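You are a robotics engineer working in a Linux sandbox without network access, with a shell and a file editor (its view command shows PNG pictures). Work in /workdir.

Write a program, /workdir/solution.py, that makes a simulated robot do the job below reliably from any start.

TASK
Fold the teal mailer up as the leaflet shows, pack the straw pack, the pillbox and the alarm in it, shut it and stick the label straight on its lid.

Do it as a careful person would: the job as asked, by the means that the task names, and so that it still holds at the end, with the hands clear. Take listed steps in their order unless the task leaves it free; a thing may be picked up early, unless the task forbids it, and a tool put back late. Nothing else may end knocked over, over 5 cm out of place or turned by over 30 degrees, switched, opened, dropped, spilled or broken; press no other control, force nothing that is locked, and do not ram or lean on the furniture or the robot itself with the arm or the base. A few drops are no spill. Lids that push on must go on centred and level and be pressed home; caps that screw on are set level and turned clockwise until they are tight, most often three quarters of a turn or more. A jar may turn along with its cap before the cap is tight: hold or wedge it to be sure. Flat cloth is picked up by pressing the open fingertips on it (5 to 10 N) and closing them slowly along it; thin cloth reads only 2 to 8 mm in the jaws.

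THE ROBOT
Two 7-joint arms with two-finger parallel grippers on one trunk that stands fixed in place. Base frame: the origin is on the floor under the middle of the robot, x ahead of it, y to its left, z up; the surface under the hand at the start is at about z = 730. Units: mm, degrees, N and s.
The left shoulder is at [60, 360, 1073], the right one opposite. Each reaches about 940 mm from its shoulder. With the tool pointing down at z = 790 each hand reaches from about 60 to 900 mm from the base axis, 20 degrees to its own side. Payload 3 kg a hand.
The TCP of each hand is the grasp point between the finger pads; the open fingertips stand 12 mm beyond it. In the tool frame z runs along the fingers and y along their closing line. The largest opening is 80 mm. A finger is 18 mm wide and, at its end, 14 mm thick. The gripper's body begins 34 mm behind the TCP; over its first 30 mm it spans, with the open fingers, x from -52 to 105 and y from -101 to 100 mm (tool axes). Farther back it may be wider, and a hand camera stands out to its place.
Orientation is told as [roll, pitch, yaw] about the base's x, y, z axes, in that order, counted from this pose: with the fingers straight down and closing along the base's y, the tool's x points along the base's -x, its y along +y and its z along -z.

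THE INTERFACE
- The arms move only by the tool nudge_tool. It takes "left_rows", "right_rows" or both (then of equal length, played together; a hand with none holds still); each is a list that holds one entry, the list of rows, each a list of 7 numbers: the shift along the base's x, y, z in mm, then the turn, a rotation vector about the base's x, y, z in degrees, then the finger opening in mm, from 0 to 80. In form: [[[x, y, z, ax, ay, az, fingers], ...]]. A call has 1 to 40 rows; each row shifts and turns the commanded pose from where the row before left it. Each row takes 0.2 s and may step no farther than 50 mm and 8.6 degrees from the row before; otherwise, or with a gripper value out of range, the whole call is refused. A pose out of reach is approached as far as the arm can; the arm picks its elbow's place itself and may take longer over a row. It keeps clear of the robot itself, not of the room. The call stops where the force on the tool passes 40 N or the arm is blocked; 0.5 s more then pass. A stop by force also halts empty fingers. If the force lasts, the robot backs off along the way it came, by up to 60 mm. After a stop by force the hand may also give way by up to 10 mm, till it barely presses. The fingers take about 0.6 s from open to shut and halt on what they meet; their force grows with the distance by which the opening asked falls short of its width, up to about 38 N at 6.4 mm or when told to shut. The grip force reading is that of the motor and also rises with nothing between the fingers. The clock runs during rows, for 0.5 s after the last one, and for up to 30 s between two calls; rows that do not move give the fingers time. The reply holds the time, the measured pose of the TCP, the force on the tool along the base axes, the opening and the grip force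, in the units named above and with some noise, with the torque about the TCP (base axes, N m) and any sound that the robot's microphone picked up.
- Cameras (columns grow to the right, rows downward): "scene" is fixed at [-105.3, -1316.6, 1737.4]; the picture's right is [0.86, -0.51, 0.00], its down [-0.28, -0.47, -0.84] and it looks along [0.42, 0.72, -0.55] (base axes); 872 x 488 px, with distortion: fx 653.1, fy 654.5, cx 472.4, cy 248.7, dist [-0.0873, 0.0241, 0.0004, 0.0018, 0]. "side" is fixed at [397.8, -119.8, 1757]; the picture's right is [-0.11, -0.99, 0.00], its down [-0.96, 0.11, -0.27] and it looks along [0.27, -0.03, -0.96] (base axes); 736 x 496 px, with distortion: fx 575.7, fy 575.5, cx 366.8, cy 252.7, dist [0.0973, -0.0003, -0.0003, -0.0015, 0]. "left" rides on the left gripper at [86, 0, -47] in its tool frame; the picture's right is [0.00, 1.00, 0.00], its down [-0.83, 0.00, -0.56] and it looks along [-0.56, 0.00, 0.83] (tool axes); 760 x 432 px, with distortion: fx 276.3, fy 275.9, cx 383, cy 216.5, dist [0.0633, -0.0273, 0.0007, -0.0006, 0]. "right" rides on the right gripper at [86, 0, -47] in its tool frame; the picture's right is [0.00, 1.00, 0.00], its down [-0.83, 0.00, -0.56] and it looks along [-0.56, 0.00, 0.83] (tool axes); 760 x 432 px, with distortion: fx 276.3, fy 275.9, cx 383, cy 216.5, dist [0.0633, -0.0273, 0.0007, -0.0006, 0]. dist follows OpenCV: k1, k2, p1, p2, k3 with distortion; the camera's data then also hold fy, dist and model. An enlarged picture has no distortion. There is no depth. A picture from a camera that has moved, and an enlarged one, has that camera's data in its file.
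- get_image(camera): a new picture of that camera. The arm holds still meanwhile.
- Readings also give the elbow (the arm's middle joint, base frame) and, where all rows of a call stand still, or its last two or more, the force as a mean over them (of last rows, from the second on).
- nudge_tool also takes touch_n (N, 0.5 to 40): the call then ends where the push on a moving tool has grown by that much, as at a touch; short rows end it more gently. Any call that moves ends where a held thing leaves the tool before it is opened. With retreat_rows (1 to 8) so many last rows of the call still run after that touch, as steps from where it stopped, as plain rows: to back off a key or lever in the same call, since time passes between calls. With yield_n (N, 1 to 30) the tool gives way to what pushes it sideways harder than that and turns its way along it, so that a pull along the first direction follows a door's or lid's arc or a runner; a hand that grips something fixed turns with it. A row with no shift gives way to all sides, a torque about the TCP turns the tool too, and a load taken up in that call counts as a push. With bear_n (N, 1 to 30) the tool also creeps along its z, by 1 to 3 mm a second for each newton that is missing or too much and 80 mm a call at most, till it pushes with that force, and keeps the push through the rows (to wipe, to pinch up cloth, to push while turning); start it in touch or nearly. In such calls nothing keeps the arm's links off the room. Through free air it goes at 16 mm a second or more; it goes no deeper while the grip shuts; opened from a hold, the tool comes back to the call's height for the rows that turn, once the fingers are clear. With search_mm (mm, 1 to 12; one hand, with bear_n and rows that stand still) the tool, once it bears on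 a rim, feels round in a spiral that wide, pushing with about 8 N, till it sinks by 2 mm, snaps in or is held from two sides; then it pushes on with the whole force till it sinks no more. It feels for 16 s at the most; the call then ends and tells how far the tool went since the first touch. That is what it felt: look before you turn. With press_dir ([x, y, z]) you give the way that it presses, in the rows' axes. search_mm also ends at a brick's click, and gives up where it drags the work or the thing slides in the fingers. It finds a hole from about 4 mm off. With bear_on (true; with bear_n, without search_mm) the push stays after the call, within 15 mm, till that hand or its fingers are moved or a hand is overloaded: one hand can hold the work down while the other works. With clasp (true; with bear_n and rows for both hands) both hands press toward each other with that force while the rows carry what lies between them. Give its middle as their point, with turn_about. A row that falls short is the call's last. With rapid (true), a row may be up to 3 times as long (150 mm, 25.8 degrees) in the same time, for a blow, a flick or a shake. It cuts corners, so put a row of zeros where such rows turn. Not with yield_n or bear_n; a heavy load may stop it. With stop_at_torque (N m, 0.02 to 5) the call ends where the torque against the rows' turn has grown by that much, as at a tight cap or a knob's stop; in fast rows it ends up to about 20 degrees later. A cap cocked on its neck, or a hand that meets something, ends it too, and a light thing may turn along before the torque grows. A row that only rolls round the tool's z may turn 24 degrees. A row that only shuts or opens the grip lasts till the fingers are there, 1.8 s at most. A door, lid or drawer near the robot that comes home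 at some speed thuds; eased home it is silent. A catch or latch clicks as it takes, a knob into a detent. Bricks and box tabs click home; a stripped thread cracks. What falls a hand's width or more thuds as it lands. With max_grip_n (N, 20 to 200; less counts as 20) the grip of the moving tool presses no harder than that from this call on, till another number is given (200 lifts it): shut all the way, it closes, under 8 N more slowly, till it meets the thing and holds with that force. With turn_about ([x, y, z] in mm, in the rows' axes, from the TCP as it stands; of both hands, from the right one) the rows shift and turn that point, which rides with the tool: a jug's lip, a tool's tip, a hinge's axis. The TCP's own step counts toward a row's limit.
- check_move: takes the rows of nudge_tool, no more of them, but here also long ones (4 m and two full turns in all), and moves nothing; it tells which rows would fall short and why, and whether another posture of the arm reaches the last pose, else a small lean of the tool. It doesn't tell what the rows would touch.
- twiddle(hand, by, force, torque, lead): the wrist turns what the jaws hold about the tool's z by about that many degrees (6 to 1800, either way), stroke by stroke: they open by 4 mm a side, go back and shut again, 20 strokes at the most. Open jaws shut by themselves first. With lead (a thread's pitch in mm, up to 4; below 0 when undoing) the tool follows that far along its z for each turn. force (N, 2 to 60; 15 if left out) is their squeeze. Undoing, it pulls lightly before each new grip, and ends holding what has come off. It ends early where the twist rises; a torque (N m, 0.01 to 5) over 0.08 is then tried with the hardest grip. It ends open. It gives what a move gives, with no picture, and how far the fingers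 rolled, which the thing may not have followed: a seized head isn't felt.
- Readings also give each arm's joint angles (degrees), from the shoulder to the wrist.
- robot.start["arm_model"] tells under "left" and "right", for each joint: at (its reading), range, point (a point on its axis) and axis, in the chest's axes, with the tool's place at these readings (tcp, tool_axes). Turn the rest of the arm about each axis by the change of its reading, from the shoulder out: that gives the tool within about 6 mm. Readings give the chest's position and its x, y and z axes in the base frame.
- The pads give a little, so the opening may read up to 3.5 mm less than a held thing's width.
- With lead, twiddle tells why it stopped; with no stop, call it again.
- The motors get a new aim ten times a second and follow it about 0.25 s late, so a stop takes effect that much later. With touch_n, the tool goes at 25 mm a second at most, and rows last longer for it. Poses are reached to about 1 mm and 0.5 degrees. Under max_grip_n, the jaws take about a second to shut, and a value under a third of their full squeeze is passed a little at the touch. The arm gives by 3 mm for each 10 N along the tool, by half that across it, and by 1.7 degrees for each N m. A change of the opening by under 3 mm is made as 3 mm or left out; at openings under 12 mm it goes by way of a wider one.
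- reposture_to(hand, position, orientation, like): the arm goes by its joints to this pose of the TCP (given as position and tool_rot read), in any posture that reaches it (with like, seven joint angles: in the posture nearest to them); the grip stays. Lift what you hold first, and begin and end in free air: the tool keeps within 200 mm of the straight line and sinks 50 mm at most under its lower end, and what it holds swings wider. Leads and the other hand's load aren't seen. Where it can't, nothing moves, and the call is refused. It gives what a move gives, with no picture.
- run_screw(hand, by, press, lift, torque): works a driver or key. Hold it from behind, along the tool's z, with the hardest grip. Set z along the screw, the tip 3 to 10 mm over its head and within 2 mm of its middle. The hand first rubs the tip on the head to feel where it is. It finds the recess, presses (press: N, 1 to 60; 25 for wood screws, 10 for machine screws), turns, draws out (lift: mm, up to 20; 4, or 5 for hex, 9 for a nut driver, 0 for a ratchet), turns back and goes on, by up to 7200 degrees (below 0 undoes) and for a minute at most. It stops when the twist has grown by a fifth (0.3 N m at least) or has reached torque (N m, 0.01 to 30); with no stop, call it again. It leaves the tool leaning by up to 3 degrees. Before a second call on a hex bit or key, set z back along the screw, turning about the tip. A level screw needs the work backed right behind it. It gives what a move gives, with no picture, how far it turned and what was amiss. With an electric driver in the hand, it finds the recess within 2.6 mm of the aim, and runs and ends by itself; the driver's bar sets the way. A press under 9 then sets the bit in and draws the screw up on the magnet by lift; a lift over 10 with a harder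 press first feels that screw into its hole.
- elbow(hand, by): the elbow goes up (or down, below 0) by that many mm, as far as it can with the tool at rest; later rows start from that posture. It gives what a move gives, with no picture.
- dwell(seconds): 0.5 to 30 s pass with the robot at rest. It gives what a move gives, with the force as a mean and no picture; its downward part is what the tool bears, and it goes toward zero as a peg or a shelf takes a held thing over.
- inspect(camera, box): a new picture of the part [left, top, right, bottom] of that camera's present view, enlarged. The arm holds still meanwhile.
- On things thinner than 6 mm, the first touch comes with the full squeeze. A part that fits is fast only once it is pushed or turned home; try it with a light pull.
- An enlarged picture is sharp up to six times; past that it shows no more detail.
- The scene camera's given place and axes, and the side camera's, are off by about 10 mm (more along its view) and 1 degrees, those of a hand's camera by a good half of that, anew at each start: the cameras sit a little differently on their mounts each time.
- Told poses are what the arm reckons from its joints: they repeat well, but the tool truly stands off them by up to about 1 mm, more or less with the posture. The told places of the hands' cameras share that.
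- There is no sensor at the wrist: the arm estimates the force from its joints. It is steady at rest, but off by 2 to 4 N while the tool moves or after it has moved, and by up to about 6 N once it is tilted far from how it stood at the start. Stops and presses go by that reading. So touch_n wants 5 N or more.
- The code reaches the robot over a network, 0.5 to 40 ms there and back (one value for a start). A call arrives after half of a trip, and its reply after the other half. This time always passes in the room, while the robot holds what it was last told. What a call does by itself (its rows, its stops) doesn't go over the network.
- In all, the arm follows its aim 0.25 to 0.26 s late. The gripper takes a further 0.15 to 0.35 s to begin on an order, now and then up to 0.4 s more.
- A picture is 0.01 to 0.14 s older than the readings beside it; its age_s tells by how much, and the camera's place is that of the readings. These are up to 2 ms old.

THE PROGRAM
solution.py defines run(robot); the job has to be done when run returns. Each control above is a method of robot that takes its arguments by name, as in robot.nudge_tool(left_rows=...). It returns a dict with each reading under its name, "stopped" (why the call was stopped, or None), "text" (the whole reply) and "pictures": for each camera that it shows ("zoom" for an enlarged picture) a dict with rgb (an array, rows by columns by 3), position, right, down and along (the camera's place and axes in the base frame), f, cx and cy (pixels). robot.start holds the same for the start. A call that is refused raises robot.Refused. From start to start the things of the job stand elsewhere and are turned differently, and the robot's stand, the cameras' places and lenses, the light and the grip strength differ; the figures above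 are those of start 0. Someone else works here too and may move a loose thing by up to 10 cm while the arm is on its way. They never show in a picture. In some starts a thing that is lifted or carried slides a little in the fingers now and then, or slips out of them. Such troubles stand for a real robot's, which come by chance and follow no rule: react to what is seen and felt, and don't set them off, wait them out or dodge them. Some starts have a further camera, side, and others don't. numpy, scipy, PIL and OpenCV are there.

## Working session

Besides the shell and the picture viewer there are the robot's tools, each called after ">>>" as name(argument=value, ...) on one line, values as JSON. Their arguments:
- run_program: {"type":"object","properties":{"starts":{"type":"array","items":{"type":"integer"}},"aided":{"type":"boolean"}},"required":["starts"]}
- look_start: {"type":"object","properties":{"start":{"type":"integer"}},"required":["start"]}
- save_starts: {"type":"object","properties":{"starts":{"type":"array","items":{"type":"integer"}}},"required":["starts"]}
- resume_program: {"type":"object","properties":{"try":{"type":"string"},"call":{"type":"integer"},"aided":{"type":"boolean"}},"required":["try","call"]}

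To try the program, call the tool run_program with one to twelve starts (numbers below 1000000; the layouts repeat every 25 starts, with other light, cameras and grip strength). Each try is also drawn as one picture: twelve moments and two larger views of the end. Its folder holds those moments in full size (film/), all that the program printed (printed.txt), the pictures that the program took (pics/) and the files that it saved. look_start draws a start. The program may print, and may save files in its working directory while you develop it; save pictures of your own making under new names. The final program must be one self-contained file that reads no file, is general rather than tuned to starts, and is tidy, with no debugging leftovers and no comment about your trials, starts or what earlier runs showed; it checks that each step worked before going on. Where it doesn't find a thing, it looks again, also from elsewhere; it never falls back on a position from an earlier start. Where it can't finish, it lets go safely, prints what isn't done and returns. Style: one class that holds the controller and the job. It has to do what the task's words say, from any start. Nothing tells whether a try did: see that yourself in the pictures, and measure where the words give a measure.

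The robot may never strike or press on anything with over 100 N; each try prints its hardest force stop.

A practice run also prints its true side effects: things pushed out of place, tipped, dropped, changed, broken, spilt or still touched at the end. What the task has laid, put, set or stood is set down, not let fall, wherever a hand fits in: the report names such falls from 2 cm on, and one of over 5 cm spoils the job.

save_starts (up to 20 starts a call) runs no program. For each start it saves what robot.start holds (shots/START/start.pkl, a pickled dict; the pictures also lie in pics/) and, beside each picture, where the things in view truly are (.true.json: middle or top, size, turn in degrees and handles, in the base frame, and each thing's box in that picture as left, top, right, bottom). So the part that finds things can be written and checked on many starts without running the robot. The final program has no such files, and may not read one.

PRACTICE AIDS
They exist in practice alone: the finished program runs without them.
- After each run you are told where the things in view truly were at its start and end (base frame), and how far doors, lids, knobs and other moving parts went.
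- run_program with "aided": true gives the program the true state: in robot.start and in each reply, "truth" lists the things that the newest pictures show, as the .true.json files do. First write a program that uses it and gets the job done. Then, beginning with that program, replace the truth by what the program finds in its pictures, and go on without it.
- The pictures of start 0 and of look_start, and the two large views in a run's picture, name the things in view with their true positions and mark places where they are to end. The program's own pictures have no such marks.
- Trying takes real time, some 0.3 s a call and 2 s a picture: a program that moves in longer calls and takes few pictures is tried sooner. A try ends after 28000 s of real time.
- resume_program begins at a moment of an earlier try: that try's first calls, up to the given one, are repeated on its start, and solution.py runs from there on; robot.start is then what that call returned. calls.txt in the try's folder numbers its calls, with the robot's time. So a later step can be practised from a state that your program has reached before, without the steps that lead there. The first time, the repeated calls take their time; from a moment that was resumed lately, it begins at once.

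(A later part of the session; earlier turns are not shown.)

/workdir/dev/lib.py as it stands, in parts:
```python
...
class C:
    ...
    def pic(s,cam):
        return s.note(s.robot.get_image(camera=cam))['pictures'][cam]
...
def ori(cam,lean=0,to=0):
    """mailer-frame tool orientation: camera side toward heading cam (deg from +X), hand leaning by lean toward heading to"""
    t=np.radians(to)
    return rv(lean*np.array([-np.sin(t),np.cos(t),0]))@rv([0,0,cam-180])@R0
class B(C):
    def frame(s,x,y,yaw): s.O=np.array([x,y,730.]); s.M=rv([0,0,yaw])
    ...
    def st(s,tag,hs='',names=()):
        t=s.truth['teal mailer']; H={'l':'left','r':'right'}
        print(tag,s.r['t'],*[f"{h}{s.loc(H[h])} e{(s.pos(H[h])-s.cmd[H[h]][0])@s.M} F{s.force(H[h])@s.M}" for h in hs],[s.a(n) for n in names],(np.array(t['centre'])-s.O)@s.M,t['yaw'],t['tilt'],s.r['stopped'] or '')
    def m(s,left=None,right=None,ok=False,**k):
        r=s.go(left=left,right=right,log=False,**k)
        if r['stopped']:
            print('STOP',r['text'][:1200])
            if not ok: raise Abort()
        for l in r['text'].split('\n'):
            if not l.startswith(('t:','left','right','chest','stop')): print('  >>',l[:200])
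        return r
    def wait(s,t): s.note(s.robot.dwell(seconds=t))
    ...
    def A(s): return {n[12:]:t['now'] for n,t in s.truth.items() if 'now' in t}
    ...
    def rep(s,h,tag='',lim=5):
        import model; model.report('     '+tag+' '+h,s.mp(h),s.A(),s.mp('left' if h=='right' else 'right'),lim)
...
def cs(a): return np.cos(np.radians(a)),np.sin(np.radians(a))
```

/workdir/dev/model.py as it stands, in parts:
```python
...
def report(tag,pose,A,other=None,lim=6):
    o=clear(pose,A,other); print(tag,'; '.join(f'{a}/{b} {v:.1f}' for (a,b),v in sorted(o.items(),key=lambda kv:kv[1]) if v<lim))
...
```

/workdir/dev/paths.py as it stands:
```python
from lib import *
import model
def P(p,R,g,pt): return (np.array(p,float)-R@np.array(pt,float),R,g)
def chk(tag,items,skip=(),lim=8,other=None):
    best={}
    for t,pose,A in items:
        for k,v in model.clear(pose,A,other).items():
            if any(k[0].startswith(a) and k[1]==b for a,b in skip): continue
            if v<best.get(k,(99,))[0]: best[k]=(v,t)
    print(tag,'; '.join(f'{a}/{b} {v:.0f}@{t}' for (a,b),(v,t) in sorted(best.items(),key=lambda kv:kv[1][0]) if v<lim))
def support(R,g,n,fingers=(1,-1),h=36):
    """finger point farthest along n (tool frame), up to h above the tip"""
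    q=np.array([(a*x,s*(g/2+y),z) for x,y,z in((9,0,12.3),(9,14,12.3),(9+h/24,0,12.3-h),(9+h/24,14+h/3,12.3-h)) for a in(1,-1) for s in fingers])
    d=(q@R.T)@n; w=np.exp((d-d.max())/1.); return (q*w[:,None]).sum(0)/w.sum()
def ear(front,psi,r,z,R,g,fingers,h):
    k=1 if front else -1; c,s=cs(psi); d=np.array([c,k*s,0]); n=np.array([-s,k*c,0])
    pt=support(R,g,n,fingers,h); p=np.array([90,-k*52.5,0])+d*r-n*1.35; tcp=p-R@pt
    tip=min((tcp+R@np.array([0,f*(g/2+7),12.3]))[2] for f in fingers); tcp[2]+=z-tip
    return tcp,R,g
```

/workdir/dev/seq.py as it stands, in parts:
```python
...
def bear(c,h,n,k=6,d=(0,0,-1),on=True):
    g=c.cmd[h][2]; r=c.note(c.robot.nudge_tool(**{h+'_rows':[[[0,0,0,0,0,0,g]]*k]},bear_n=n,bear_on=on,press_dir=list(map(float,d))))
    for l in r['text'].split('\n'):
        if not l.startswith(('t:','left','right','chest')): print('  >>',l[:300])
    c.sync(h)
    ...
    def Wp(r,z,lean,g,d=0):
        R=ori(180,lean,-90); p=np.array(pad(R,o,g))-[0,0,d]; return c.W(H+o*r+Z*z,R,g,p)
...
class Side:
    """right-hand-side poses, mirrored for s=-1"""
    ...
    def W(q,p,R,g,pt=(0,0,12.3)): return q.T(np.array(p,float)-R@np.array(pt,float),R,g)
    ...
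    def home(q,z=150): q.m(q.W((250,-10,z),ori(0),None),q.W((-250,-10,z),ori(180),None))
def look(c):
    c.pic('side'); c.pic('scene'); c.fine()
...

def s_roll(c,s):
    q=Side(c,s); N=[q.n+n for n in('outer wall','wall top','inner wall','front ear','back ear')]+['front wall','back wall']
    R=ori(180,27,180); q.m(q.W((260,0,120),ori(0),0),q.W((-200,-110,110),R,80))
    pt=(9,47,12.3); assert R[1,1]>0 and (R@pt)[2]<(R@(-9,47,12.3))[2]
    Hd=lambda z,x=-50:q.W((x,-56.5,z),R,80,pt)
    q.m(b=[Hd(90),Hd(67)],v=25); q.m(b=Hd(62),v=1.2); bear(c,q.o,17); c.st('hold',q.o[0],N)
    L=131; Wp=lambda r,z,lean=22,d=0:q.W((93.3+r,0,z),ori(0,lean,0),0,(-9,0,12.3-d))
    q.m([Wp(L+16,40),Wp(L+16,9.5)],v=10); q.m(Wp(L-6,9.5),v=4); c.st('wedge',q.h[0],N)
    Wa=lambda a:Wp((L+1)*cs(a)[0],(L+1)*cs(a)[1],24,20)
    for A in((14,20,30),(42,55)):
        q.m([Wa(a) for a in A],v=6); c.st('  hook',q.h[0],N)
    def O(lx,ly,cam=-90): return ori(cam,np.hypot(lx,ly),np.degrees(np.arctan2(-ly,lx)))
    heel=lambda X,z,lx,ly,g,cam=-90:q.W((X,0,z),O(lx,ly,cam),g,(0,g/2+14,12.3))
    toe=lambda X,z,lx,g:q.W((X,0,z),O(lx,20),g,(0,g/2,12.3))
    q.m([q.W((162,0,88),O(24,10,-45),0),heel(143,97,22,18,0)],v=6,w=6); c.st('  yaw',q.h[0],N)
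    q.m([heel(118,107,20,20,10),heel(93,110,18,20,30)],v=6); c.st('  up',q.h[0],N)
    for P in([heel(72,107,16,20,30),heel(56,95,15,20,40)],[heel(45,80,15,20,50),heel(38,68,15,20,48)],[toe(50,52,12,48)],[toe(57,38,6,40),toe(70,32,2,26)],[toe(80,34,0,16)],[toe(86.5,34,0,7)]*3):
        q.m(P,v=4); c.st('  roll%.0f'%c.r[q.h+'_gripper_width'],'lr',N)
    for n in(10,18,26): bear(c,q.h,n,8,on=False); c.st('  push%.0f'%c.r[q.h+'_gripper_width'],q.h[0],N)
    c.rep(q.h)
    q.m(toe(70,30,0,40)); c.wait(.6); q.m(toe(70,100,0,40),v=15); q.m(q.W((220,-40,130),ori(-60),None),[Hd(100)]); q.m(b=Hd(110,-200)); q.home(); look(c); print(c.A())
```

```bash
cd /workdir; ls runs/039_start6/film runs/039_start6/pics; python - <<'E'
import pickle
d=pickle.load(open('shots/6/start.pkl','rb'))
for h in('left','right'):
    print(h); m=d['arm_model'][h]
    print(m)
E
```

```text
runs/039_start6/film:
00_380s.png
01_380s.png
02_382s.png
03_382s.png
04_382s.png
05_404s.png
06_404s.png
07_411s.png
08_411s.png
09_411s.png
10_411s.png
11_411s.png

runs/039_start6/pics:
222_side.json
222_side.png
223_scene.json
223_scene.png
239_scene.json
239_scene.png
left
{'at': [7.74, -20.15, 8.42, 141.28, 3.5, 58.65, 14.04], 'range': [[-164.0, 164.0], [-99.0, 99.0], [-164.0, 164.0], [6.0, 174.0], [-164.0, 164.0], [-33.0, 179.0], [-209.0, 119.0]], 'point': [[60.0, 360.0, 0.0], [60.0, 360.0, 0.0], [-47.9, 374.7, 296.7], [26.4, 352.4, 324.8], [385.3, 258.6, 195.8], [385.3, 258.6, 195.8], [470.9, 237.3, 88.9]], 'axis': [[0.0, 0.0, -1.0], [0.1346, 0.9909, 0.0], [0.3414, -0.0464, -0.9388], [0.2694, 0.9617, 0.0505], [-0.8297, 0.2052, 0.5192], [0.2391, 0.971, -0.0017], [-0.0007, 0.0019, 1.0]], 'slides': [False, False, False, False, False, False, False], 'tcp': [470.9, 237.2, -11.1], 'tool_axes': [[-1.0, -0.0035, -0.0007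], [-0.0035, 1.0, -0.0019], [0.0007, -0.0019, -1.0]]}
right
{'at': [22.59, -7.55, 10.78, 126.95, 1.67, 60.46, 32.49], 'range': [[-164.0, 164.0], [-99.0, 99.0], [-164.0, 164.0], [6.0, 174.0], [-164.0, 164.0], [-33.0, 179.0], [-209.0, 119.0]], 'point': [[60.0, -360.0, 0.0], [60.0, -360.0, 0.0], [21.7, -375.9, 313.3], [89.9, -330.8, 323.9], [404.8, -127.6, 206.5], [404.8, -127.6, 206.5], [479.1, -80.3, 99.5]], 'axis': [[0.0, 0.0, 1.0], [-0.3842, 0.9233, 0.0], [-0.1213, -0.0505, 0.9913], [-0.5485, 0.8358, -0.0246], [0.7341, 0.4673, -0.4927], [-0.5366, 0.8438, 0.0008], [-0.0002, 0.0008, -1.0]], 'slides': [False, False, False, False, False, False, False], 'tcp': [479.1, -80.2, -0.5], 'tool_axes': [[-1.0, 0.0006, 0.0002], [0.0006, 1.0, 0.0008], [-0.0002, 0.0008, -1.0]]}
```

View /workdir/runs/039_start6/film.png

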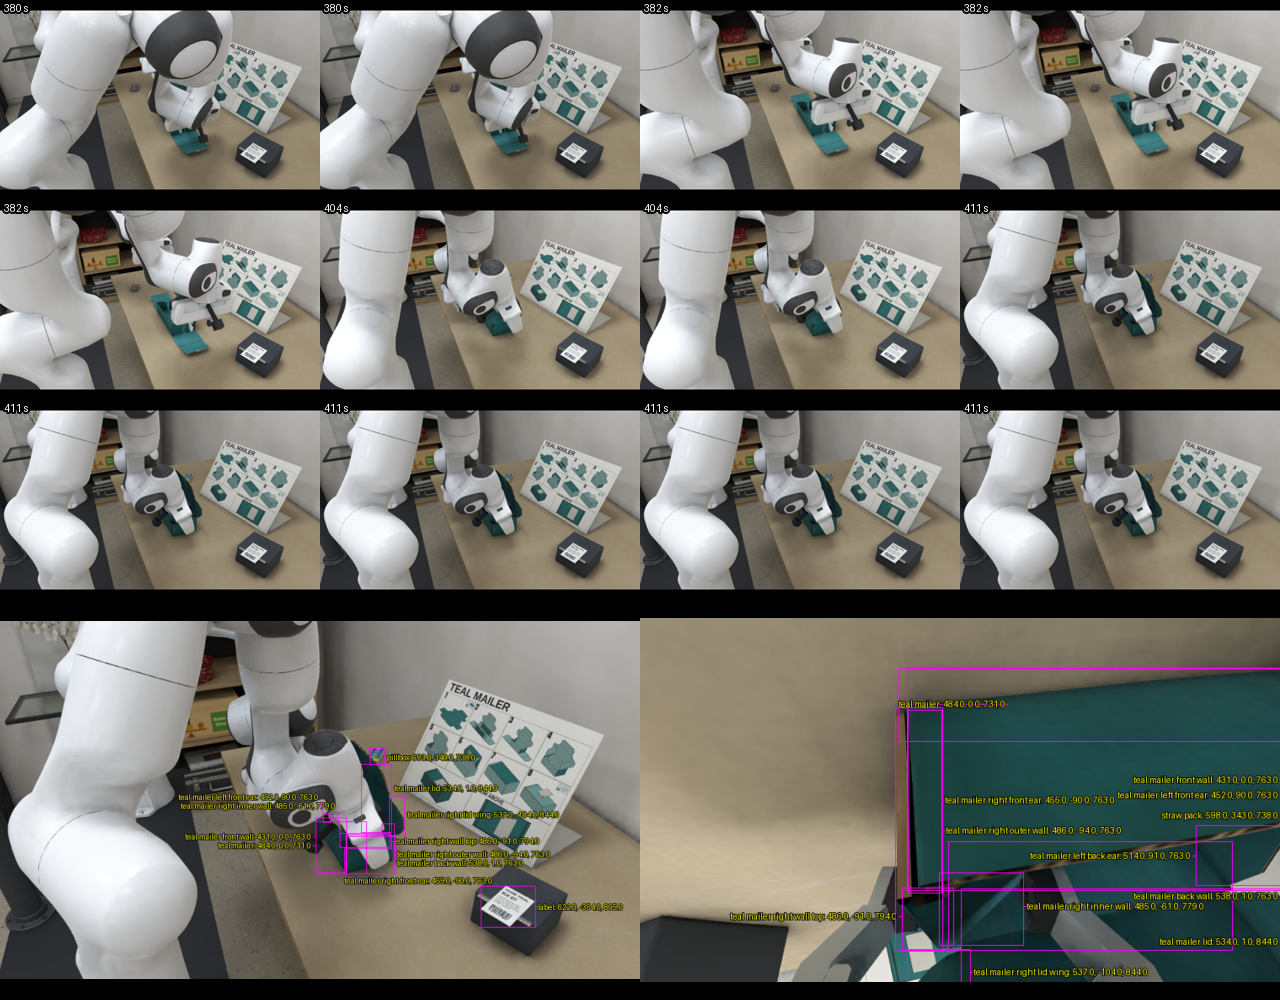

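```bash
cd /workdir; python - <<'E'
s=open('dev/seq.py').read()
s=s.replace("q.m(P,v=4); c.st('  roll%.0f'%c.r[q.h+'_gripper_width'],'lr',N)","""for k in range(4):
            r=q.m(P if k==0 else P[-1:],v=4,ok=True)
            if not r['stopped']: break
        c.st('  roll%.0f'%c.r[q.h+'_gripper_width'],q.h[0],N[:3]); print('      ',c.r['left_joint angles'],c.r['right_joint angles'],c.r[q.o+'_wrist_force'])""")
open('dev/seq.py','w').write(s)
s=open('dev/lib.py').read()
s=s.replace("print('STOP',r['text'][:1200])","print('STOP',r['stopped'][:90],r['left_joint angles'],r['right_joint angles'])")
open('dev/lib.py','w').write(s)
E
```

```text
(no output)
```

>>> resume_program(try="037_start6", call=170, aided=true)

```text
start 6: the program ran to its end; ended at 432 s after 31 calls; force stops 0; side effects: kit box front is still touched; picture: runs/040_start6/film.png
truly, at the start (base frame, mm): teal mailer middle [420.0, -37.0, 731.0], turned -94.0 degrees; straw pack middle [598.0, 343.0, 738.0], turned -98.0 degrees; teal mailer inside top [424.0, -38.0, 733.0], turned -94.0 degrees; pillbox middle [693.0, 340.0, 738.0], turned 52.0 degrees; alarm middle [385.0, 362.0, 737.0], turned -114.0 degrees; label middle [622.0, -354.0, 805.0], turned -68.0 degrees; teal mailer left inner wall middle [432.0, 156.0, 731.0], turned to -0.0 degrees (shut 90.0, open 0.0); teal mailer back wall middle [503.0, -43.0, 731.0], turned to -0.0 degrees (shut 90.0, open 0.0); teal mailer right back ear middle [494.0, -155.0, 731.0], turned to 0.0 degrees (shut 90.0, open 0.0); teal mailer left wall top middle [430.0, 122.0, 731.0], turned to -0.0 degrees (shut 90.0, open 0.0); teal mailer right outer wall middle [412.0, -162.0, 731.0], turned to -0.0 degrees (shut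 90.0, open 0.0); teal mailer lid middle [584.0, -48.0, 731.0], turned to -0.0 degrees (shut 90.0, open 0.0); teal mailer right lid wing middle [577.0, -153.0, 731.0], turned to 0.0 degrees (shut 90.0, open 0.0); teal mailer left outer wall middle [428.0, 87.0, 731.0], turned to -0.0 degrees (shut 90.0, open 0.0); teal mailer right wall top middle [410.0, -197.0, 731.0], turned to -0.0 degrees (shut 90.0, open 0.0); teal mailer front wall middle [337.0, -32.0, 731.0], turned to 0.0 degrees (shut 90.0, open 0.0)
truly, at the end (base frame, mm): teal mailer middle [560.0, 248.0, 788.0], turned -90.0 degrees; straw pack middle [598.0, 343.0, 738.0], turned -98.0 degrees; teal mailer inside top [564.0, 248.0, 788.0], turned -90.0 degrees; pillbox middle [693.0, 340.0, 738.0], turned 52.0 degrees; alarm middle [385.0, 362.0, 737.0], turned -114.0 degrees; label middle [622.0, -354.0, 805.0], turned -68.0 degrees; teal mailer front wall middle [513.0, 230.0, 822.0], turned to 87.7 degrees (shut 90.0, open 0.0); teal mailer left front ear middle [535.0, 310.0, 862.0], turned to 90.2 degrees (shut 90.0, open 0.0); teal mailer left back ear middle [594.0, 315.0, 854.0], turned to 88.4 degrees (shut 90.0, open 0.0); teal mailer left outer wall middle [560.0, 358.0, 848.0], turned to 0.6 degrees (shut 90.0, open 0.0); teal mailer left lid wing middle [614.0, 289.0, 928.0], turned to 23.7 degrees (shut 90.0, open 0.0); teal mailer right front ear middle [535.0, 152.0, 775.0], turned to 89.4 degrees (shut 90.0, open 0.0); teal mailer lid middle [623.0, 199.0, 879.0], turned to 9.4 degrees (shut 90.0, open 0.0); teal mailer back wall middle [617.0, 237.0, 808.0], turned to 88.6 degrees (shut 90.0, open 0.0); teal mailer left wall top middle [560.0, 388.0, 865.0], turned to 0.8 degrees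 (shut 90.0, open 0.0); teal mailer right wall top middle [570.0, 139.0, 799.0], turned to 92.7 degrees (shut 90.0, open 0.0)
truly, parts that move: teal mailer left inner wall turns from 90 (shut) to 0 (open) degrees: -0 at the start, -0 to 16.3 on the way, 16.3 at the end; teal mailer back wall turns from 90 (shut) to 0 (open) degrees: -0 at the start, -0 to 88.6 on the way, 88.6 at the end; teal mailer right back ear turns from 90 (shut) to 0 (open) degrees: 0 at the start, 0 to 93.8 on the way, 89.4 at the end; teal mailer left wall top turns from 90 (shut) to 0 (open) degrees: -0 at the start, -0 to 0.9 on the way, 0.8 at the end; teal mailer right outer wall turns from 90 (shut) to 0 (open) degrees: -0 at the start, -0 to 90.5 on the way, 89.6 at the end; teal mailer lid turns from 90 (shut) to 0 (open) degrees: -0 at the start, -0 to 9.5 on the way, 9.4 at the end; teal mailer right lid wing turns from 90 (shut) to 0 (open) degrees: 0 at the start, -0.9 to 0 on the way, -0.9 at the end; teal mailer left outer wall turns from 90 (shut) to 0 (open) degrees: -0 at the start, -0 to 0.7 on the way, 0.6 at the end
57.4, 16.7, -10.4, 144.1, 96.4, 20.3, -135.3] [16.3, 27.4, 22.9, 145.7, 30.2, -19.0, 3.5] [-2.8, 3.3, 16.9]
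  roll47 410.0 r[74.6  1.  48.2] e[1.1 0.1 1.1] F[-0.6  0.1  2.2] [90.2, 93.4, 19.9] [-0.7  1.   1. ] -89.0 0 
       [57.4, 16.7, -10.4, 144.1, 96.4, 20.3, -135.3] [25.8, 28.3, 15.5, 143.7, 35.7, -17.5, 1.3] [-2.5, 3.5, 16.7]
STOP stopped in row 3 (left hand): the arm was blocked (arm near the other arm); the commanded  [57.3, 16.7, -10.4, 144.2, 96.5, 20.3, -135.5] [29.0, 28.4, 12.8, 143.3, 37.8, -17.1, 0.6]
STOP stopped in row 3 (right hand): the held thing left the tool; the commanded pose is now the [57.4, 16.7, -10.4, 144.2, 96.5, 20.1, -135.3] [50.9, 29.4, -7.2, 141.9, 37.9, -11.2, 6.4]
  roll25 414.0 r[81.6 -0.3 31.6] e[-1.4 -0.4 -0. ] F[-0.4 -0.7  1.2] [90.0, 97.7, 60.2] [-2.7  2.   2. ] -89.0 0 
       [57.4, 16.7, -10.4, 144.1, 96.5, 20.2, -135.3] [60.0, 31.5, -15.0, 140.8, 40.5, -8.5, 7.4] [-1.8, 5.0, 16.5]
  roll17 415.6 r[88.1  0.2 33.2] e[ 0.1  0.2 -0.9] F[-0.1 -1.  -4. ] [89.0, 81.3, 86.6] [0.3 3.  2. ] -89.0 0 
       [57.3, 16.9, -10.3, 144.0, 96.2, 20.6, -135.4] [65.5, 32.0, -20.3, 141.1, 41.1, -6.6, 8.0] [-3.5, 0.3, 15.4]
  roll9 416.8 r[90.7  0.3 34.1] e[0.7 0.3 0.1] F[ 2.6  0.5 -3.3] [90.0, 69.6, 110.5] [0.3 4.  2. ] -89.0 0 
       [57.3, 17.0, -10.4, 144.0, 96.4, 20.6, -135.5] [66.3, 31.9, -21.3, 141.3, 40.9, -6.1, 7.9] [-1.2, 1.0, 15.4]
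  >> stops so far: 1
  push9 418.9 r[90.6  0.7 33.7] e[0. 0. 0.] F[ 2.9 -1.3  9.8] [90.1, 69.9, 110.1, 89.7, 89.7, 82.5, 86.0] [0.3 4.  1. ] -89.0 0 
  >> stops so far: 1
  push9 421.0 r[90.4  0.9 32.8] e[0. 0. 0.] F[ 3.6 -2.5 17.1] [90.2, 76.7, 103.6, 89.7, 89.7, 82.3, 86.0] [0.3 4.  1. ] -89.0 0 
  >> heard: click
  >> stops so far: 1
  push9 423.1 r[89.9  1.1 31.6] e[0. 0. 0.] F[ 6.1 -1.4 25.1] [90.4, 84.5, 95.9, 90.0, 90.0, 83.1, 87.8] [0.3 4.  1. ] -89.0 0 
      right f+/right inner wall -0.4; f-/right outer wall -0.0; f-/right back ear 3.1; f-/right front ear 3.1; f+/right front ear 3.2; f+/right back ear 3.2; body/right wall top 3.3; f+/right wall top 3.8; body/right inner wall 4.3; f-/right wall top 4.5; body/right outer wall 4.9
{'right inner wall': 86.6, 'left inner wall': 16.3, 'right lid wing': -0.9, 'left lid wing': 23.7, 'right wall top': 92.7, 'left wall top': 0.8, 'right outer wall': 89.6, 'left outer wall': 0.6, 'right front ear': 89.4, 'left front ear': 90.2, 'right back ear': 89.4, 'front wall': 87.7, 'left back ear': 88.4, 'lid': 9.4, 'back wall': 88.6, 'tuck flap': 10.0}
```

View /workdir/runs/040_start6/film.png

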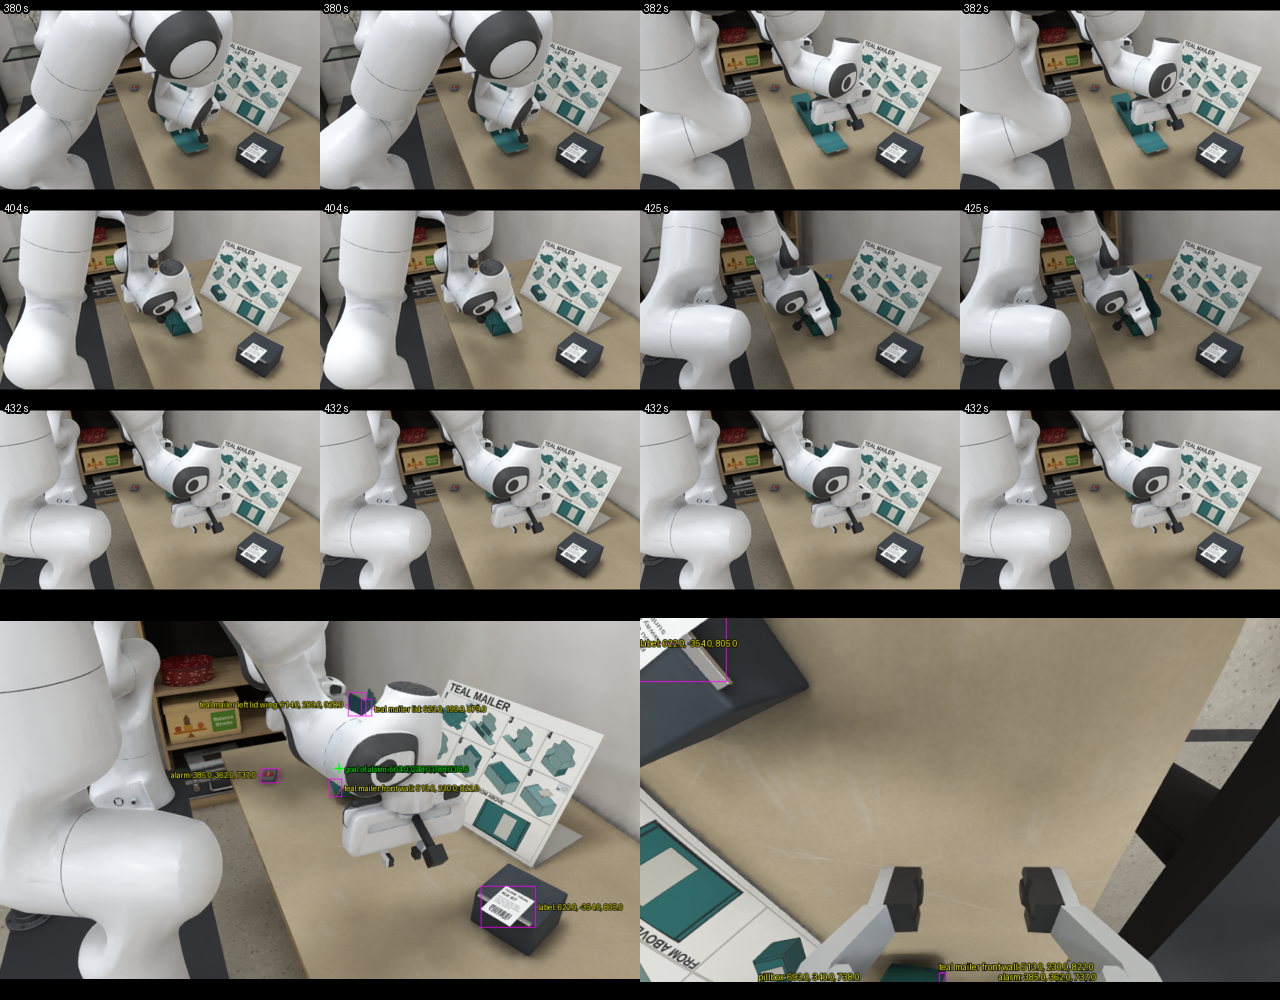

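```bash
cd /workdir; head -20 runs/040_start6/printed.txt; tail -16 runs/040_start6/calls.txt; ls runs/040_start6/film
```

```text
hold 388.6 l[ -42.4 -102.5   65.9] e[0. 0. 0.] F[-1.4 -2.6 15.6] [-0.0, 7.8, 8.4, 91.3, 89.2, 85.5, 89.0] [ 0.3 -0.   2. ] -90.0 0 
wedge 393.4 r[227.5  -0.    6.7] e[ 0.8 -0.   0.6] F[0.4 0.8 0.5] [0.1, 9.3, 9.8, 91.3, 89.2, 85.7, 89.0] [-0.7  0.   2. ] -90.0 0 
  hook 395.7 r[208.7   0.3  44.3] e[0.9 0.3 0.3] F[0.5 0.9 0. ] [12.1, 16.7, 16.3, 91.3, 89.2, 85.7, 89.0] [-0.7  0.   2. ] -90.0 0 
  hook 398.2 r[169.9   0.3  86.6] e[0.7 0.3 0.5] F[-1.1 -0.6 -0.4] [36.9, 18.9, 18.2, 91.3, 89.2, 85.5, 89.0] [-0.7  0.   2. ] -90.0 0 
  yaw 401.9 r[156.8   0.9  93.3] e[0.8 0.1 1.4] F[ 1.7 -0.8  2.4] [50.1, 15.4, 14.8, 91.3, 89.2, 85.0, 89.0] [-0.7  1.   1. ] -89.0 0 
  up 403.9 r[121.7   1.7 102.6] e[1.1 0.1 1.4] F[ 1.6 -1.   0.7] [78.0, 15.8, 15.2, 91.3, 89.2, 85.2, 87.0] [-0.7  1.   2. ] -89.0 0 
  roll40 406.6 r[90.   2.  88.5] e[1.2 0.5 2.2] F[1.6 0.6 2.4] [90.4, 30.7, 23.6] [-0.7  1.   2. ] -89.0 0 
       [57.4, 16.7, -10.4, 144.1, 96.4, 20.3, -135.3] [12.3, 21.1, 25.1, 148.8, 29.4, -15.0, 3.6] [-2.1, 3.3, 16.4]
  roll47 408.9 r[75.9  1.7 59.8] e[ 1.2 -0.1  1.5] F[0.4 0.5 1.5] [90.4, 76.2, 21.3] [-0.7  1.   1. ] -89.0 0 
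       [57.4, 16.7, -10.4, 144.1, 96.4, 20.3, -135.3] [16.3, 27.4, 22.9, 145.7, 30.2, -19.0, 3.5] [-2.8, 3.3, 16.9]
  roll47 410.0 r[74.6  1.  48.2] e[1.1 0.1 1.1] F[-0.6  0.1  2.2] [90.2, 93.4, 19.9] [-0.7  1.   1. ] -89.0 0 
       [57.4, 16.7, -10.4, 144.1, 96.4, 20.3, -135.3] [25.8, 28.3, 15.5, 143.7, 35.7, -17.5, 1.3] [-2.5, 3.5, 16.7]
STOP stopped in row 3 (left hand): the arm was blocked (arm near the other arm); the commanded  [57.3, 16.7, -10.4, 144.2, 96.5, 20.3, -135.5] [29.0, 28.4, 12.8, 143.3, 37.8, -17.1, 0.6]
STOP stopped in row 3 (right hand): the held thing left the tool; the commanded pose is now the [57.4, 16.7, -10.4, 144.2, 96.5, 20.1, -135.3] [50.9, 29.4, -7.2, 141.9, 37.9, -11.2, 6.4]
  roll25 414.0 r[81.6 -0.3 31.6] e[-1.4 -0.4 -0. ] F[-0.4 -0.7  1.2] [90.0, 97.7, 60.2] [-2.7  2.   2. ] -89.0 0 
       [57.4, 16.7, -10.4, 144.1, 96.5, 20.2, -135.3] [60.0, 31.5, -15.0, 140.8, 40.5, -8.5, 7.4] [-1.8, 5.0, 16.5]
  roll17 415.6 r[88.1  0.2 33.2] e[ 0.1  0.2 -0.9] F[-0.1 -1.  -4. ] [89.0, 81.3, 86.6] [0.3 3.  2. ] -89.0 0 
       [57.3, 16.9, -10.3, 144.0, 96.2, 20.6, -135.4] [65.5, 32.0, -20.3, 141.1, 41.1, -6.6, 8.0] [-3.5, 0.3, 15.4]
  roll9 416.8 r[90.7  0.3 34.1] e[0.7 0.3 0.1] F[ 2.6  0.5 -3.3] [90.0, 69.6, 110.5] [0.3 4.  2. ] -89.0 0 
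       [57.3, 17.0, -10.4, 144.0, 96.4, 20.6, -135.5] [66.3, 31.9, -21.3, 141.3, 40.9, -6.1, 7.9] [-1.2, 1.0, 15.4]
186 411.2 s nudge_tool
187 413.0 s nudge_tool
188 414.0 s nudge_tool
189 415.6 s nudge_tool
190 416.8 s nudge_tool
191 418.9 s nudge_tool
192 421.0 s nudge_tool
193 423.1 s nudge_tool
194 424.4 s nudge_tool
195 425.5 s dwell
196 427.0 s nudge_tool
197 428.5 s nudge_tool
198 429.8 s nudge_tool
199 432.0 s nudge_tool
200 432.0 s get_image
201 432.0 s get_image
00_380s.png
01_380s.png
02_382s.png
03_382s.png
04_404s.png
05_404s.png
06_425s.png
07_425s.png
08_432s.png
09_432s.png
10_432s.png
11_432s.png
```

```bash
cd /workdir
cat > dev/t_roll.py <<'E'
from paths import *
def O(lx,ly,cam=-90): return ori(cam,np.hypot(lx,ly),np.degrees(np.arctan2(-ly,lx)))
A0={'front wall':86,'back wall':88,'lid':10,'tuck flap':10,'left front ear':90,'right front ear':90,'left back ear':90,'right back ear':90,'left inner wall':16}
def AA(a,b,c): return {**A0,'right outer wall':a,'right wall top':b,'right inner wall':c}
for Y,ly in((0,20),(-20,13),(-24,10)):
  heel=lambda X,z,lx,g,cam=-90,l=ly:P((X,Y,z),O(lx,l,cam),g,(0,g/2+14,12.3))
  toe=lambda X,z,lx,g:P((X,Y,z),O(lx,ly),g,(0,g/2,12.3))
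  it=[('a',P((162,Y/2,88),O(24,ly/2,-45),0,(0,0,12.3)),AA(45,17,17)),('b',heel(143,97,22,0),AA(50,15,15)),('c',heel(118,107,20,10),AA(65,15,15)),('d',heel(93,110,18,30),AA(79,15,15)),('e',heel(72,107,16,30),AA(88,20,20)),('f',heel(56,95,15,40),AA(90,31,23)),('g',heel(45,80,15,50),AA(90,55,22)),('h',heel(38,68,15,48),AA(90,75,21)),('i',toe(50,52,12,48),AA(90,92,20)),('j',toe(57,38,6,40),AA(89,93,41)),('k',toe(70,32,2,26),AA(89,94,65)),('l',toe(86.5,28,0,7),AA(90,90,90))]
  for name,hold in(('tip',P((-50,-56.5,63),ori(180,27,180),80,(9,47,12.3))),('palm',P((-62,-56,64),ori(180,27,180),0,(15,42,-34))),('palm2',P((-70,-56,64),ori(180,20,180),0,(15,50,-34)))):
    chk(f'{Y} {ly} {name}',it,skip=[('f','right inner wall'),('f','right outer wall'),('f','right wall top')],lim=16,other=hold)
    if Y==0: model.report('   hold',hold,A0,lim=12)
E
cd dev; python t_roll.py
```

```text
0 20 tip body/right wall top 1@l; body/right inner wall 2@l; body/right outer wall 2@l; f-/right back ear 2@l; f+/right front ear 2@l; f-/right front ear 2@l; f+/right back ear 2@l; body/right front ear 4@l; nbox/right lid wing 8@f; nbox/lid 8@f; nbox/tuck flap 14@g
   hold f+/front wall -0.3
0 20 palm body/right wall top 1@l; body/right inner wall 2@l; body/right outer wall 2@l; f-/right back ear 2@l; f+/right front ear 2@l; f-/right front ear 2@l; f+/right back ear 2@l; body/right front ear 4@l; nbox/right lid wing 8@f; nbox/lid 8@f; nbox/tuck flap 14@g
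   hold body/front wall 0.6
0 20 palm2 body/right wall top 1@l; body/right inner wall 2@l; body/right outer wall 2@l; f-/right back ear 2@l; f+/right front ear 2@l; f-/right front ear 2@l; f+/right back ear 2@l; body/right front ear 4@l; nbox/right lid wing 8@f; nbox/lid 8@f; nbox/tuck flap 14@g
   hold body/front wall 0.5
-20 13 tip f+/right front ear 2@l; f-/right front ear 2@l; body/right wall top 4@l; body/right outer wall 5@l; body/right inner wall 5@l; body/right front ear 7@l; body/front wall 11@l; f-/right back ear 13@h; f+/right back ear 14@l; f+/front wall 15@l
-20 13 palm f+/right front ear 2@l; f-/right front ear 2@l; body/right wall top 4@l; body/right outer wall 5@l; body/right inner wall 5@l; body/right front ear 7@l; body/front wall 11@l; f-/right back ear 13@h; f+/right back ear 14@l; f+/front wall 15@l
-20 13 palm2 f+/right front ear 2@l; f-/right front ear 2@l; body/right wall top 4@l; body/right outer wall 5@l; body/right inner wall 5@l; body/right front ear 7@l; body/front wall 11@l; f-/right back ear 13@h; f+/right back ear 14@l; f+/front wall 15@l
-24 10 tip f+/right front ear 2@l; f-/right front ear 2@l; body/right wall top 5@l; body/right outer wall 6@l; body/right inner wall 6@l; body/right front ear 8@l; body/front wall 10@l; f+/front wall 13@l; f-/front wall 15@l
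-24 10 palm f+/right front ear 2@l; f-/right front ear 2@l; body/right wall top 5@l; body/right outer wall 6@l; body/right inner wall 6@l; body/right front ear 8@l; body/front wall 10@l; f+/front wall 13@l; f-/front wall 15@l
-24 10 palm2 f+/right front ear 2@l; f-/right front ear 2@l; body/right wall top 5@l; body/right outer wall 6@l; body/right inner wall 6@l; body/right front ear 8@l; body/front wall 10@l; f+/front wall 13@l; f-/front wall 15@l
```

```bash
cd /workdir; python - <<'E'
s=open('dev/seq.py').read()
s=s[:s.index('def s_roll')]+'''def s_roll(c,s):
    q=Side(c,s); N=[q.n+n for n in('outer wall','wall top','inner wall','front ear','back ear')]+['front wall','back wall']
    R=ori(180,25,180); q.m(q.W((260,0,120),ori(0),0),q.W((-200,-110,110),R,0))
    Hd=lambda z,x=-58:q.W((x,-56,z),R,0,(15,45,-34))
    q.m(b=[Hd(140),Hd(68)],v=25); q.m(b=Hd(62),v=1.5); bear(c,q.o,19); c.st('hold',q.o[0],N)
    L=131; Wp=lambda r,z,lean=22,d=0:q.W((93.3+r,-15,z),ori(0,lean,0),0,(-9,0,12.3-d))
    q.m([Wp(L+16,40),Wp(L+16,9.5)],v=10); q.m(Wp(L-6,9.5),v=4); c.st('wedge',q.h[0],N)
    Wa=lambda a:Wp((L+1)*cs(a)[0],(L+1)*cs(a)[1],24,20)
    q.m([Wa(a) for a in(14,20,30,42,55)],v=6); c.st('  hook',q.h[0],N)
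    def O(lx,ly,cam=-90): return ori(cam,np.hypot(lx,ly),np.degrees(np.arctan2(-ly,lx)))
    heel=lambda X,z,lx,g:q.W((X,-20,z),O(lx,13),g,(0,g/2+14,12.3))
    toe=lambda X,z,lx,g,Y=-20,ly=13:q.W((X,Y,z),O(lx,ly),g,(0,g/2,12.3))
    q.m([q.W((162,-18,88),O(24,7,-45),0),heel(143,97,22,0)],v=6,w=6); c.st('  yaw',q.h[0],N)
    for P in([heel(118,107,20,10),heel(93,110,18,30)],[heel(72,107,16,30),heel(56,95,15,40)],[heel(45,80,15,50),heel(38,68,15,48)],[toe(50,52,12,48)],[toe(57,38,6,40,-14,14),toe(70,32,2,26,-8,15)],[toe(80,33,0,16,-6,16)],[toe(86.5,32,0,7,-6,16)]*3):
        for k in range(4):
            r=q.m(P if k==0 else P[-1:],v=4,ok=True)
            if not r['stopped']: break
        c.st('  roll%.0f'%c.r[q.h+'_gripper_width'],q.h[0],N[:3]); print('      ',c.r[q.h+'_joint angles'])
    for n in(20,29): bear(c,q.h,n,8,on=False); c.st('  push%.0f'%c.r[q.h+'_gripper_width'],q.h[0],N)
    c.rep(q.h)
    q.m(toe(70,30,0,40,-6,16)); c.wait(.6); q.m(toe(70,100,0,40,-25,16),v=15); q.m(q.W((220,-40,130),ori(-60),None),[Hd(150)]); q.m(b=Hd(150,-200)); q.home(); look(c); c.st('end','',N)
'''
open('dev/seq.py','w').write(s)
E
cat > solution.py <<'E'
import sys,time; sys.path.insert(0,'/workdir/dev')
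from seq import *
def run(robot):
    c=B(robot); c.frame(480,-1,-90)
    try:
        look(c); s_roll(c,1); s_roll(c,-1); print(c.A())
    except Abort: c.pic('scene')
E
```

```text
(no output)
```

>>> resume_program(try="037_start6", call=170, aided=true)

```text
start 6: the program ran to its end; ended at 424 s after 27 calls; force stops 1, the hardest at 49 N; side effects: kit box right side is still touched; kit box right inner is still touched; picture: runs/041_start6/film.png
truly, at the start (base frame, mm): teal mailer middle [420.0, -37.0, 731.0], turned -94.0 degrees; straw pack middle [598.0, 343.0, 738.0], turned -98.0 degrees; teal mailer inside top [424.0, -38.0, 733.0], turned -94.0 degrees; pillbox middle [693.0, 340.0, 738.0], turned 52.0 degrees; alarm middle [385.0, 362.0, 737.0], turned -114.0 degrees; label middle [622.0, -354.0, 805.0], turned -68.0 degrees; teal mailer left inner wall middle [432.0, 156.0, 731.0], turned to -0.0 degrees (shut 90.0, open 0.0); teal mailer back wall middle [503.0, -43.0, 731.0], turned to -0.0 degrees (shut 90.0, open 0.0); teal mailer right back ear middle [494.0, -155.0, 731.0], turned to 0.0 degrees (shut 90.0, open 0.0); teal mailer left wall top middle [430.0, 122.0, 731.0], turned to -0.0 degrees (shut 90.0, open 0.0); teal mailer right outer wall middle [412.0, -162.0, 731.0], turned to -0.0 degrees (shut 90.0, open 0.0); teal mailer lid middle [584.0, -48.0, 731.0], turned to -0.0 degrees (shut 90.0, open 0.0); teal mailer right lid wing middle [577.0, -153.0, 731.0], turned to 0.0 degrees (shut 90.0, open 0.0); teal mailer left outer wall middle [428.0, 87.0, 731.0], turned to -0.0 degrees (shut 90.0, open 0.0); teal mailer right wall top middle [410.0, -197.0, 731.0], turned to -0.0 degrees (shut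 90.0, open 0.0); teal mailer front wall middle [337.0, -32.0, 731.0], turned to 0.0 degrees (shut 90.0, open 0.0)
truly, at the end (base frame, mm): teal mailer middle [492.0, -9.0, 731.0], turned -88.0 degrees; straw pack middle [598.0, 343.0, 738.0], turned -98.0 degrees; pillbox middle [693.0, 340.0, 738.0], turned 52.0 degrees; alarm middle [385.0, 362.0, 737.0], turned -114.0 degrees; label middle [622.0, -354.0, 805.0], turned -68.0 degrees; teal mailer right inner wall middle [495.0, -77.0, 775.0], turned to 57.7 degrees (shut 90.0, open 0.0); teal mailer right front ear middle [464.0, -101.0, 763.0], turned to 89.0 degrees (shut 90.0, open 0.0); teal mailer right wall top middle [496.0, -102.0, 795.0], turned to 79.0 degrees (shut 90.0, open 0.0); teal mailer right outer wall middle [496.0, -104.0, 763.0], turned to 86.8 degrees (shut 90.0, open 0.0); teal mailer right back ear middle [527.0, -98.0, 763.0], turned to 89.1 degrees (shut 90.0, open 0.0); teal mailer front wall middle [438.0, -11.0, 763.0], turned to 84.9 degrees (shut 90.0, open 0.0); teal mailer left front ear middle [457.0, 79.0, 763.0], turned to 90.0 degrees (shut 90.0, open 0.0); teal mailer right lid wing middle [548.0, -112.0, 844.0], turned to -0.9 degrees (shut 90.0, open 0.0); teal mailer back wall middle [546.0, -7.0, 763.0], turned to 85.9 degrees (shut 90.0, open 0.0); teal mailer lid middle [543.0, -7.0, 844.0], turned to 9.3 degrees (shut 90.0, open 0.0); teal mailer left outer wall middle [487.0, 116.0, 732.0], turned to 0.1 degrees (shut 90.0, open 0.0)
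truly, parts that move: teal mailer left inner wall turns from 90 (shut) to 0 (open) degrees: -0 at the start, -0 to 16.3 on the way, 16.3 at the end; teal mailer back wall turns from 90 (shut) to 0 (open) degrees: -0 at the start, -0 to 88.4 on the way, 85.9 at the end; teal mailer right back ear turns from 90 (shut) to 0 (open) degrees: 0 at the start, 0 to 90.1 on the way, 89.1 at the end; teal mailer left wall top turns from 90 (shut) to 0 (open) degrees: -0 at the start, -0 to 0.9 on the way, 0.9 at the end; teal mailer right outer wall turns from 90 (shut) to 0 (open) degrees: -0 at the start, -0 to 90.4 on the way, 86.8 at the end; teal mailer lid turns from 90 (shut) to 0 (open) degrees: -0 at the start, -0 to 9.5 on the way, 9.3 at the end; teal mailer right lid wing turns from 90 (shut) to 0 (open) degrees: 0 at the start, -0.9 to 0 on the way, -0.9 at the end; teal mailer left outer wall turns from 90 (shut) to 0 (open) degrees: -0 at the start, -0 to 0.1 on the way, 0.1 at the end
rearm leant on something, up to 9 N
  roll26 414.2 r[ 79.8 -16.3  38.3] e[0. 0. 0.] F[ 0.5 -0.4  1.8] [88.7, 97.6, 50.1] [-3.7 -1.   2. ] -89.0 0 stopped in row 2 (left hand): the arm was blocked (forearm on the other arm); the commanded pose is now the measured one
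       [42.0, 25.7, -2.5, 144.7, 21.5, -5.5, 18.0]
STOP stopped in row 2 (left hand): the arm was blocked (arm near the other arm); the commanded  [56.6, 25.2, -7.3, 138.2, 100.7, 16.9, -137.7] [44.1, 25.8, -4.3, 144.6, 21.7, -5.3, 18.3]
  >> the left forearm leant on something, up to 7 N
STOP stopped in row 2 (right hand): the arm was blocked (arm near the other arm); the commanded [56.6, 25.2, -7.3, 138.2, 100.5, 16.9, -137.7] [45.1, 25.9, -5.3, 144.5, 21.7, -5.0, 18.4]
  >> the left forearm leant on something, up to 12 N
STOP stopped in row 2 (left hand): the arm was blocked (forearm on the other arm); the commande [56.5, 25.2, -7.3, 138.1, 100.6, 16.9, -137.7] [45.1, 25.9, -5.3, 144.5, 21.7, -5.0, 18.4]
  >> the left forearm leant on something, up to 6 N
STOP stopped in row 1 (left hand): the arm was blocked (forearm on the other arm); the commande [56.5, 25.2, -7.3, 138.1, 100.6, 16.9, -137.7] [45.4, 25.9, -5.5, 144.5, 21.7, -4.9, 18.4]
  >> the left forearm leant on something, up to 7 N
  roll17 417.2 r[ 80.4 -14.9  38.2] e[0. 0. 0.] F[-0.5  0.3 -1.6] [89.1, 94.2, 68.1] [-6.7 -1.   2. ] -88.0 0 stopped in row 1 (left hand): the arm was blocked (forearm on the other arm); the commanded pose is now the measured one
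       [45.4, 25.9, -5.5, 144.5, 21.7, -4.9, 18.4]
  >> the right forearm leant on something, up to 16 N
  roll16 418.9 r[88.1 -6.  38.8] e[-1.5 -0.   6.8] F[ 1.6 -4.3 12.6] [89.1, 93.5, 69.4] [0.3 9.  1. ] -89.0 0 
       [58.3, 27.7, -17.7, 143.6, 22.3, -3.4, 21.0]
  >> the right forearm leant on something, up to 6 N
  >> stops so far: 7
  push16 421.0 r[88.2 -5.9 38.9] e[0. 0. 0.] F[ 3.2 -7.1 19.7] [89.2, 91.8, 71.6, 89.3, 89.4, 84.8, 86.6] [0.3 9.  1. ] -89.0 0 
  >> the right forearm leant on something, up to 5 N
  >> stops so far: 7
  push16 423.1 r[87.9 -5.8 38.9] e[0. 0. 0.] F[ 2.3 -9.2 27.9] [89.6, 89.1, 74.8, 89.4, 89.4, 84.8, 86.6] [0.3 9.  1. ] -89.0 0 
      right f+/right inner wall -1.6; f-/right outer wall 1.0; f-/right wall top 3.5; f-/right front ear 3.9; f-/right back ear 4.0
STOP stopped in row 1 (right hand): the force on the tool passed its limit at 49 N (the reading [56.5, 25.2, -7.3, 138.2, 100.6, 16.9, -137.8] [60.9, 28.2, -19.9, 143.4, 22.4, -3.3, 21.8]
```

```bash
cd /workdir; cat > dev/arm.py <<'E'
import numpy as np, pickle
from scipy.spatial.transform import Rotation as Rot
D=pickle.load(open('/workdir/shots/6/start.pkl','rb')); AM=D['arm_model']; CH=np.array(D['chest position'])
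def fk(h,q):
    """joint points, axes, tcp, R in base frame"""
    m=AM[h]; R=np.eye(3); t=CH.copy(); P=[];Ax=[]
    for a0,p,ax,qi in zip(m['at'],m['point'],m['axis'],q):
        p=np.array(p); ax=np.array(ax)/np.linalg.norm(ax); P.append(R@p+t); Ax.append(R@ax)
        r=Rot.from_rotvec(ax*(qi-a0),degrees=True).as_matrix(); t=R@(p-r@p)+t; R=R@r
    return np.array(P),np.array(Ax),R@np.array(m['tcp'])+t,R@np.array(m['tool_axes']).T
if __name__=='__main__':
    np.set_printoptions(suppress=True,precision=0)
    for h,q in(('left',[56.5,25.2,-7.3,138.1,100.6,16.9,-137.7]),('right',[45.4,25.9,-5.5,144.5,21.7,-4.9,18.4]),('left',[57.3,16.7,-10.4,144.2,96.5,20.3,-135.5]),('right',[29.0,28.4,12.8,143.3,37.8,-17.1,0.6]),('right',[66.3,31.9,-21.3,141.3,40.9,-6.1,7.9])):
        P,A,t,R=fk(h,q); print(h,P[3],P[4],P[6],t)
E
python dev/arm.py; head -24 runs/041_start6/printed.txt | cut -c1-220; ls runs/041_start6/film
```

```text
left [ 184.  192. 1324.] [321.  58. 981.] [384.  75. 859.] [387.  34. 767.]
right [ 214. -215. 1321.] [ 336. -131.  957.] [441. -93. 876.] [465. -83. 780.]
left [ 164.  226. 1352.] [ 316.   87. 1018.] [380.  94. 895.] [381.  48. 806.]
right [ 245. -237. 1313.] [ 327. -116.  948.] [446. -99. 880.] [481. -81. 787.]
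right [ 181. -159. 1301.] [ 326. -103.  940.] [445. -91. 869.] [479. -91. 775.]
hold 389.0 l[-25.8 -99.7  26.3] e[0. 0. 0.] F[-1.7 -3.6 18.4] [-0.0, 7.8, 8.4, 91.3, 89.2, 85.3, 88.3] [-0.7  0.   2. ] -90.0 0 
wedge 393.8 r[228.6 -14.5   6.6] e[1.9 0.5 0.5] F[3.3 0.9 2. ] [-0.0, 7.9, 8.5, 91.3, 89.2, 85.8, 88.3] [-0.7  0.   2. ] -90.0 0 
  hook 398.3 r[169.7 -14.7  86.8] e[0.5 0.3 0.7] F[-0.1 -0.3 -0.5] [35.9, 19.4, 18.5, 91.3, 89.2, 85.9, 88.3] [-1.7  0.   2. ] -90.0 0 
  yaw 402.0 r[157.3 -19.3  92.3] e[1.3 0.1 0.5] F[ 1.2 -1.2  1.3] [48.4, 16.7, 15.6, 91.3, 89.2, 85.7, 88.3] [-1.7  1.   1. ] -89.0 0 
  roll30 404.5 r[121.7 -18.9 102.4] e[1.2 0.1 1.3] F[ 0.9 -2.6 -0.1] [77.3, 15.9, 15.2] [-1.7  1.   2. ] -89.0 0 
       [-17.3, 17.1, 45.8, 154.9, 12.6, -6.9, 12.1]
  roll40 407.2 r[ 89.5 -19.   87.8] e[ 0.6 -0.1  1.6] F[1.1 1.5 3.4] [90.4, 29.9, 24.0] [-1.7  1.   2. ] -89.0 0 
       [10.2, 17.6, 24.3, 150.7, 15.7, -6.1, 16.3]
  roll47 409.5 r[ 76.1 -19.2  59.8] e[ 1.4 -0.3  1.6] F[2.2 0.1 2.9] [90.4, 74.6, 21.3] [-1.7  1.   1. ] -89.0 0 
       [14.8, 23.7, 21.1, 148.1, 16.1, -9.9, 16.3]
  roll47 410.6 r[ 74.7 -19.4  49.4] e[ 1.2 -0.   2.3] F[0.8 0.9 1.5] [89.3, 92.6, 19.3] [-1.7  1.   1. ] -89.0 0 
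       [26.0, 24.3, 11.9, 146.6, 18.9, -8.6, 16.6]
STOP stopped in row 5 (right hand): the arm was blocked (hand on something outside); the comman [56.7, 25.3, -7.3, 138.0, 100.8, 16.7, -137.7] [41.9, 25.6, -2.4, 144.8, 21.4, -5.5, 18.0]
  >> the right forearm leant on something, up to 32 N
STOP stopped in row 2 (right hand): the held thing left the tool; the commanded pose is now the [56.6, 25.2, -7.3, 138.1, 100.7, 16.9, -137.7] [42.1, 25.6, -2.6, 144.7, 21.5, -5.5, 18.0]
  >> the left forearm leant on something, up to 8 N
STOP stopped in row 1 (left hand): the arm was blocked (forearm on the other arm); the commande [56.6, 25.2, -7.3, 138.1, 100.6, 16.9, -137.7] [42.1, 25.6, -2.5, 144.7, 21.5, -5.5, 18.0]
  >> the left forearm leant on something, up to 8 N
STOP stopped in row 2 (left hand): the arm was blocked (forearm on the other arm); the commande [56.6, 25.2, -7.3, 138.2, 100.6, 16.9, -137.7] [42.0, 25.7, -2.5, 144.7, 21.5, -5.5, 18.0]
  >> the left forearm leant on something, up to 9 N
  roll26 414.2 r[ 79.8 -16.3  38.3] e[0. 0. 0.] F[ 0.5 -0.4  1.8] [88.7, 97.6, 50.1] [-3.7 -1.   2. ] -89.0 0 stopped in row 2 (left hand): the arm was blocked (forearm on the other arm); the commanded pose is now the me
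       [42.0, 25.7, -2.5, 144.7, 21.5, -5.5, 18.0]
STOP stopped in row 2 (left hand): the arm was blocked (arm near the other arm); the commanded  [56.6, 25.2, -7.3, 138.2, 100.7, 16.9, -137.7] [44.1, 25.8, -4.3, 144.6, 21.7, -5.3, 18.3]
  >> the left forearm leant on something, up to 7 N
00_380s.png
01_380s.png
02_382s.png
03_382s.png
04_382s.png
05_405s.png
06_405s.png
07_424s.png
08_424s.png
09_424s.png
10_424s.png
11_424s.png
```

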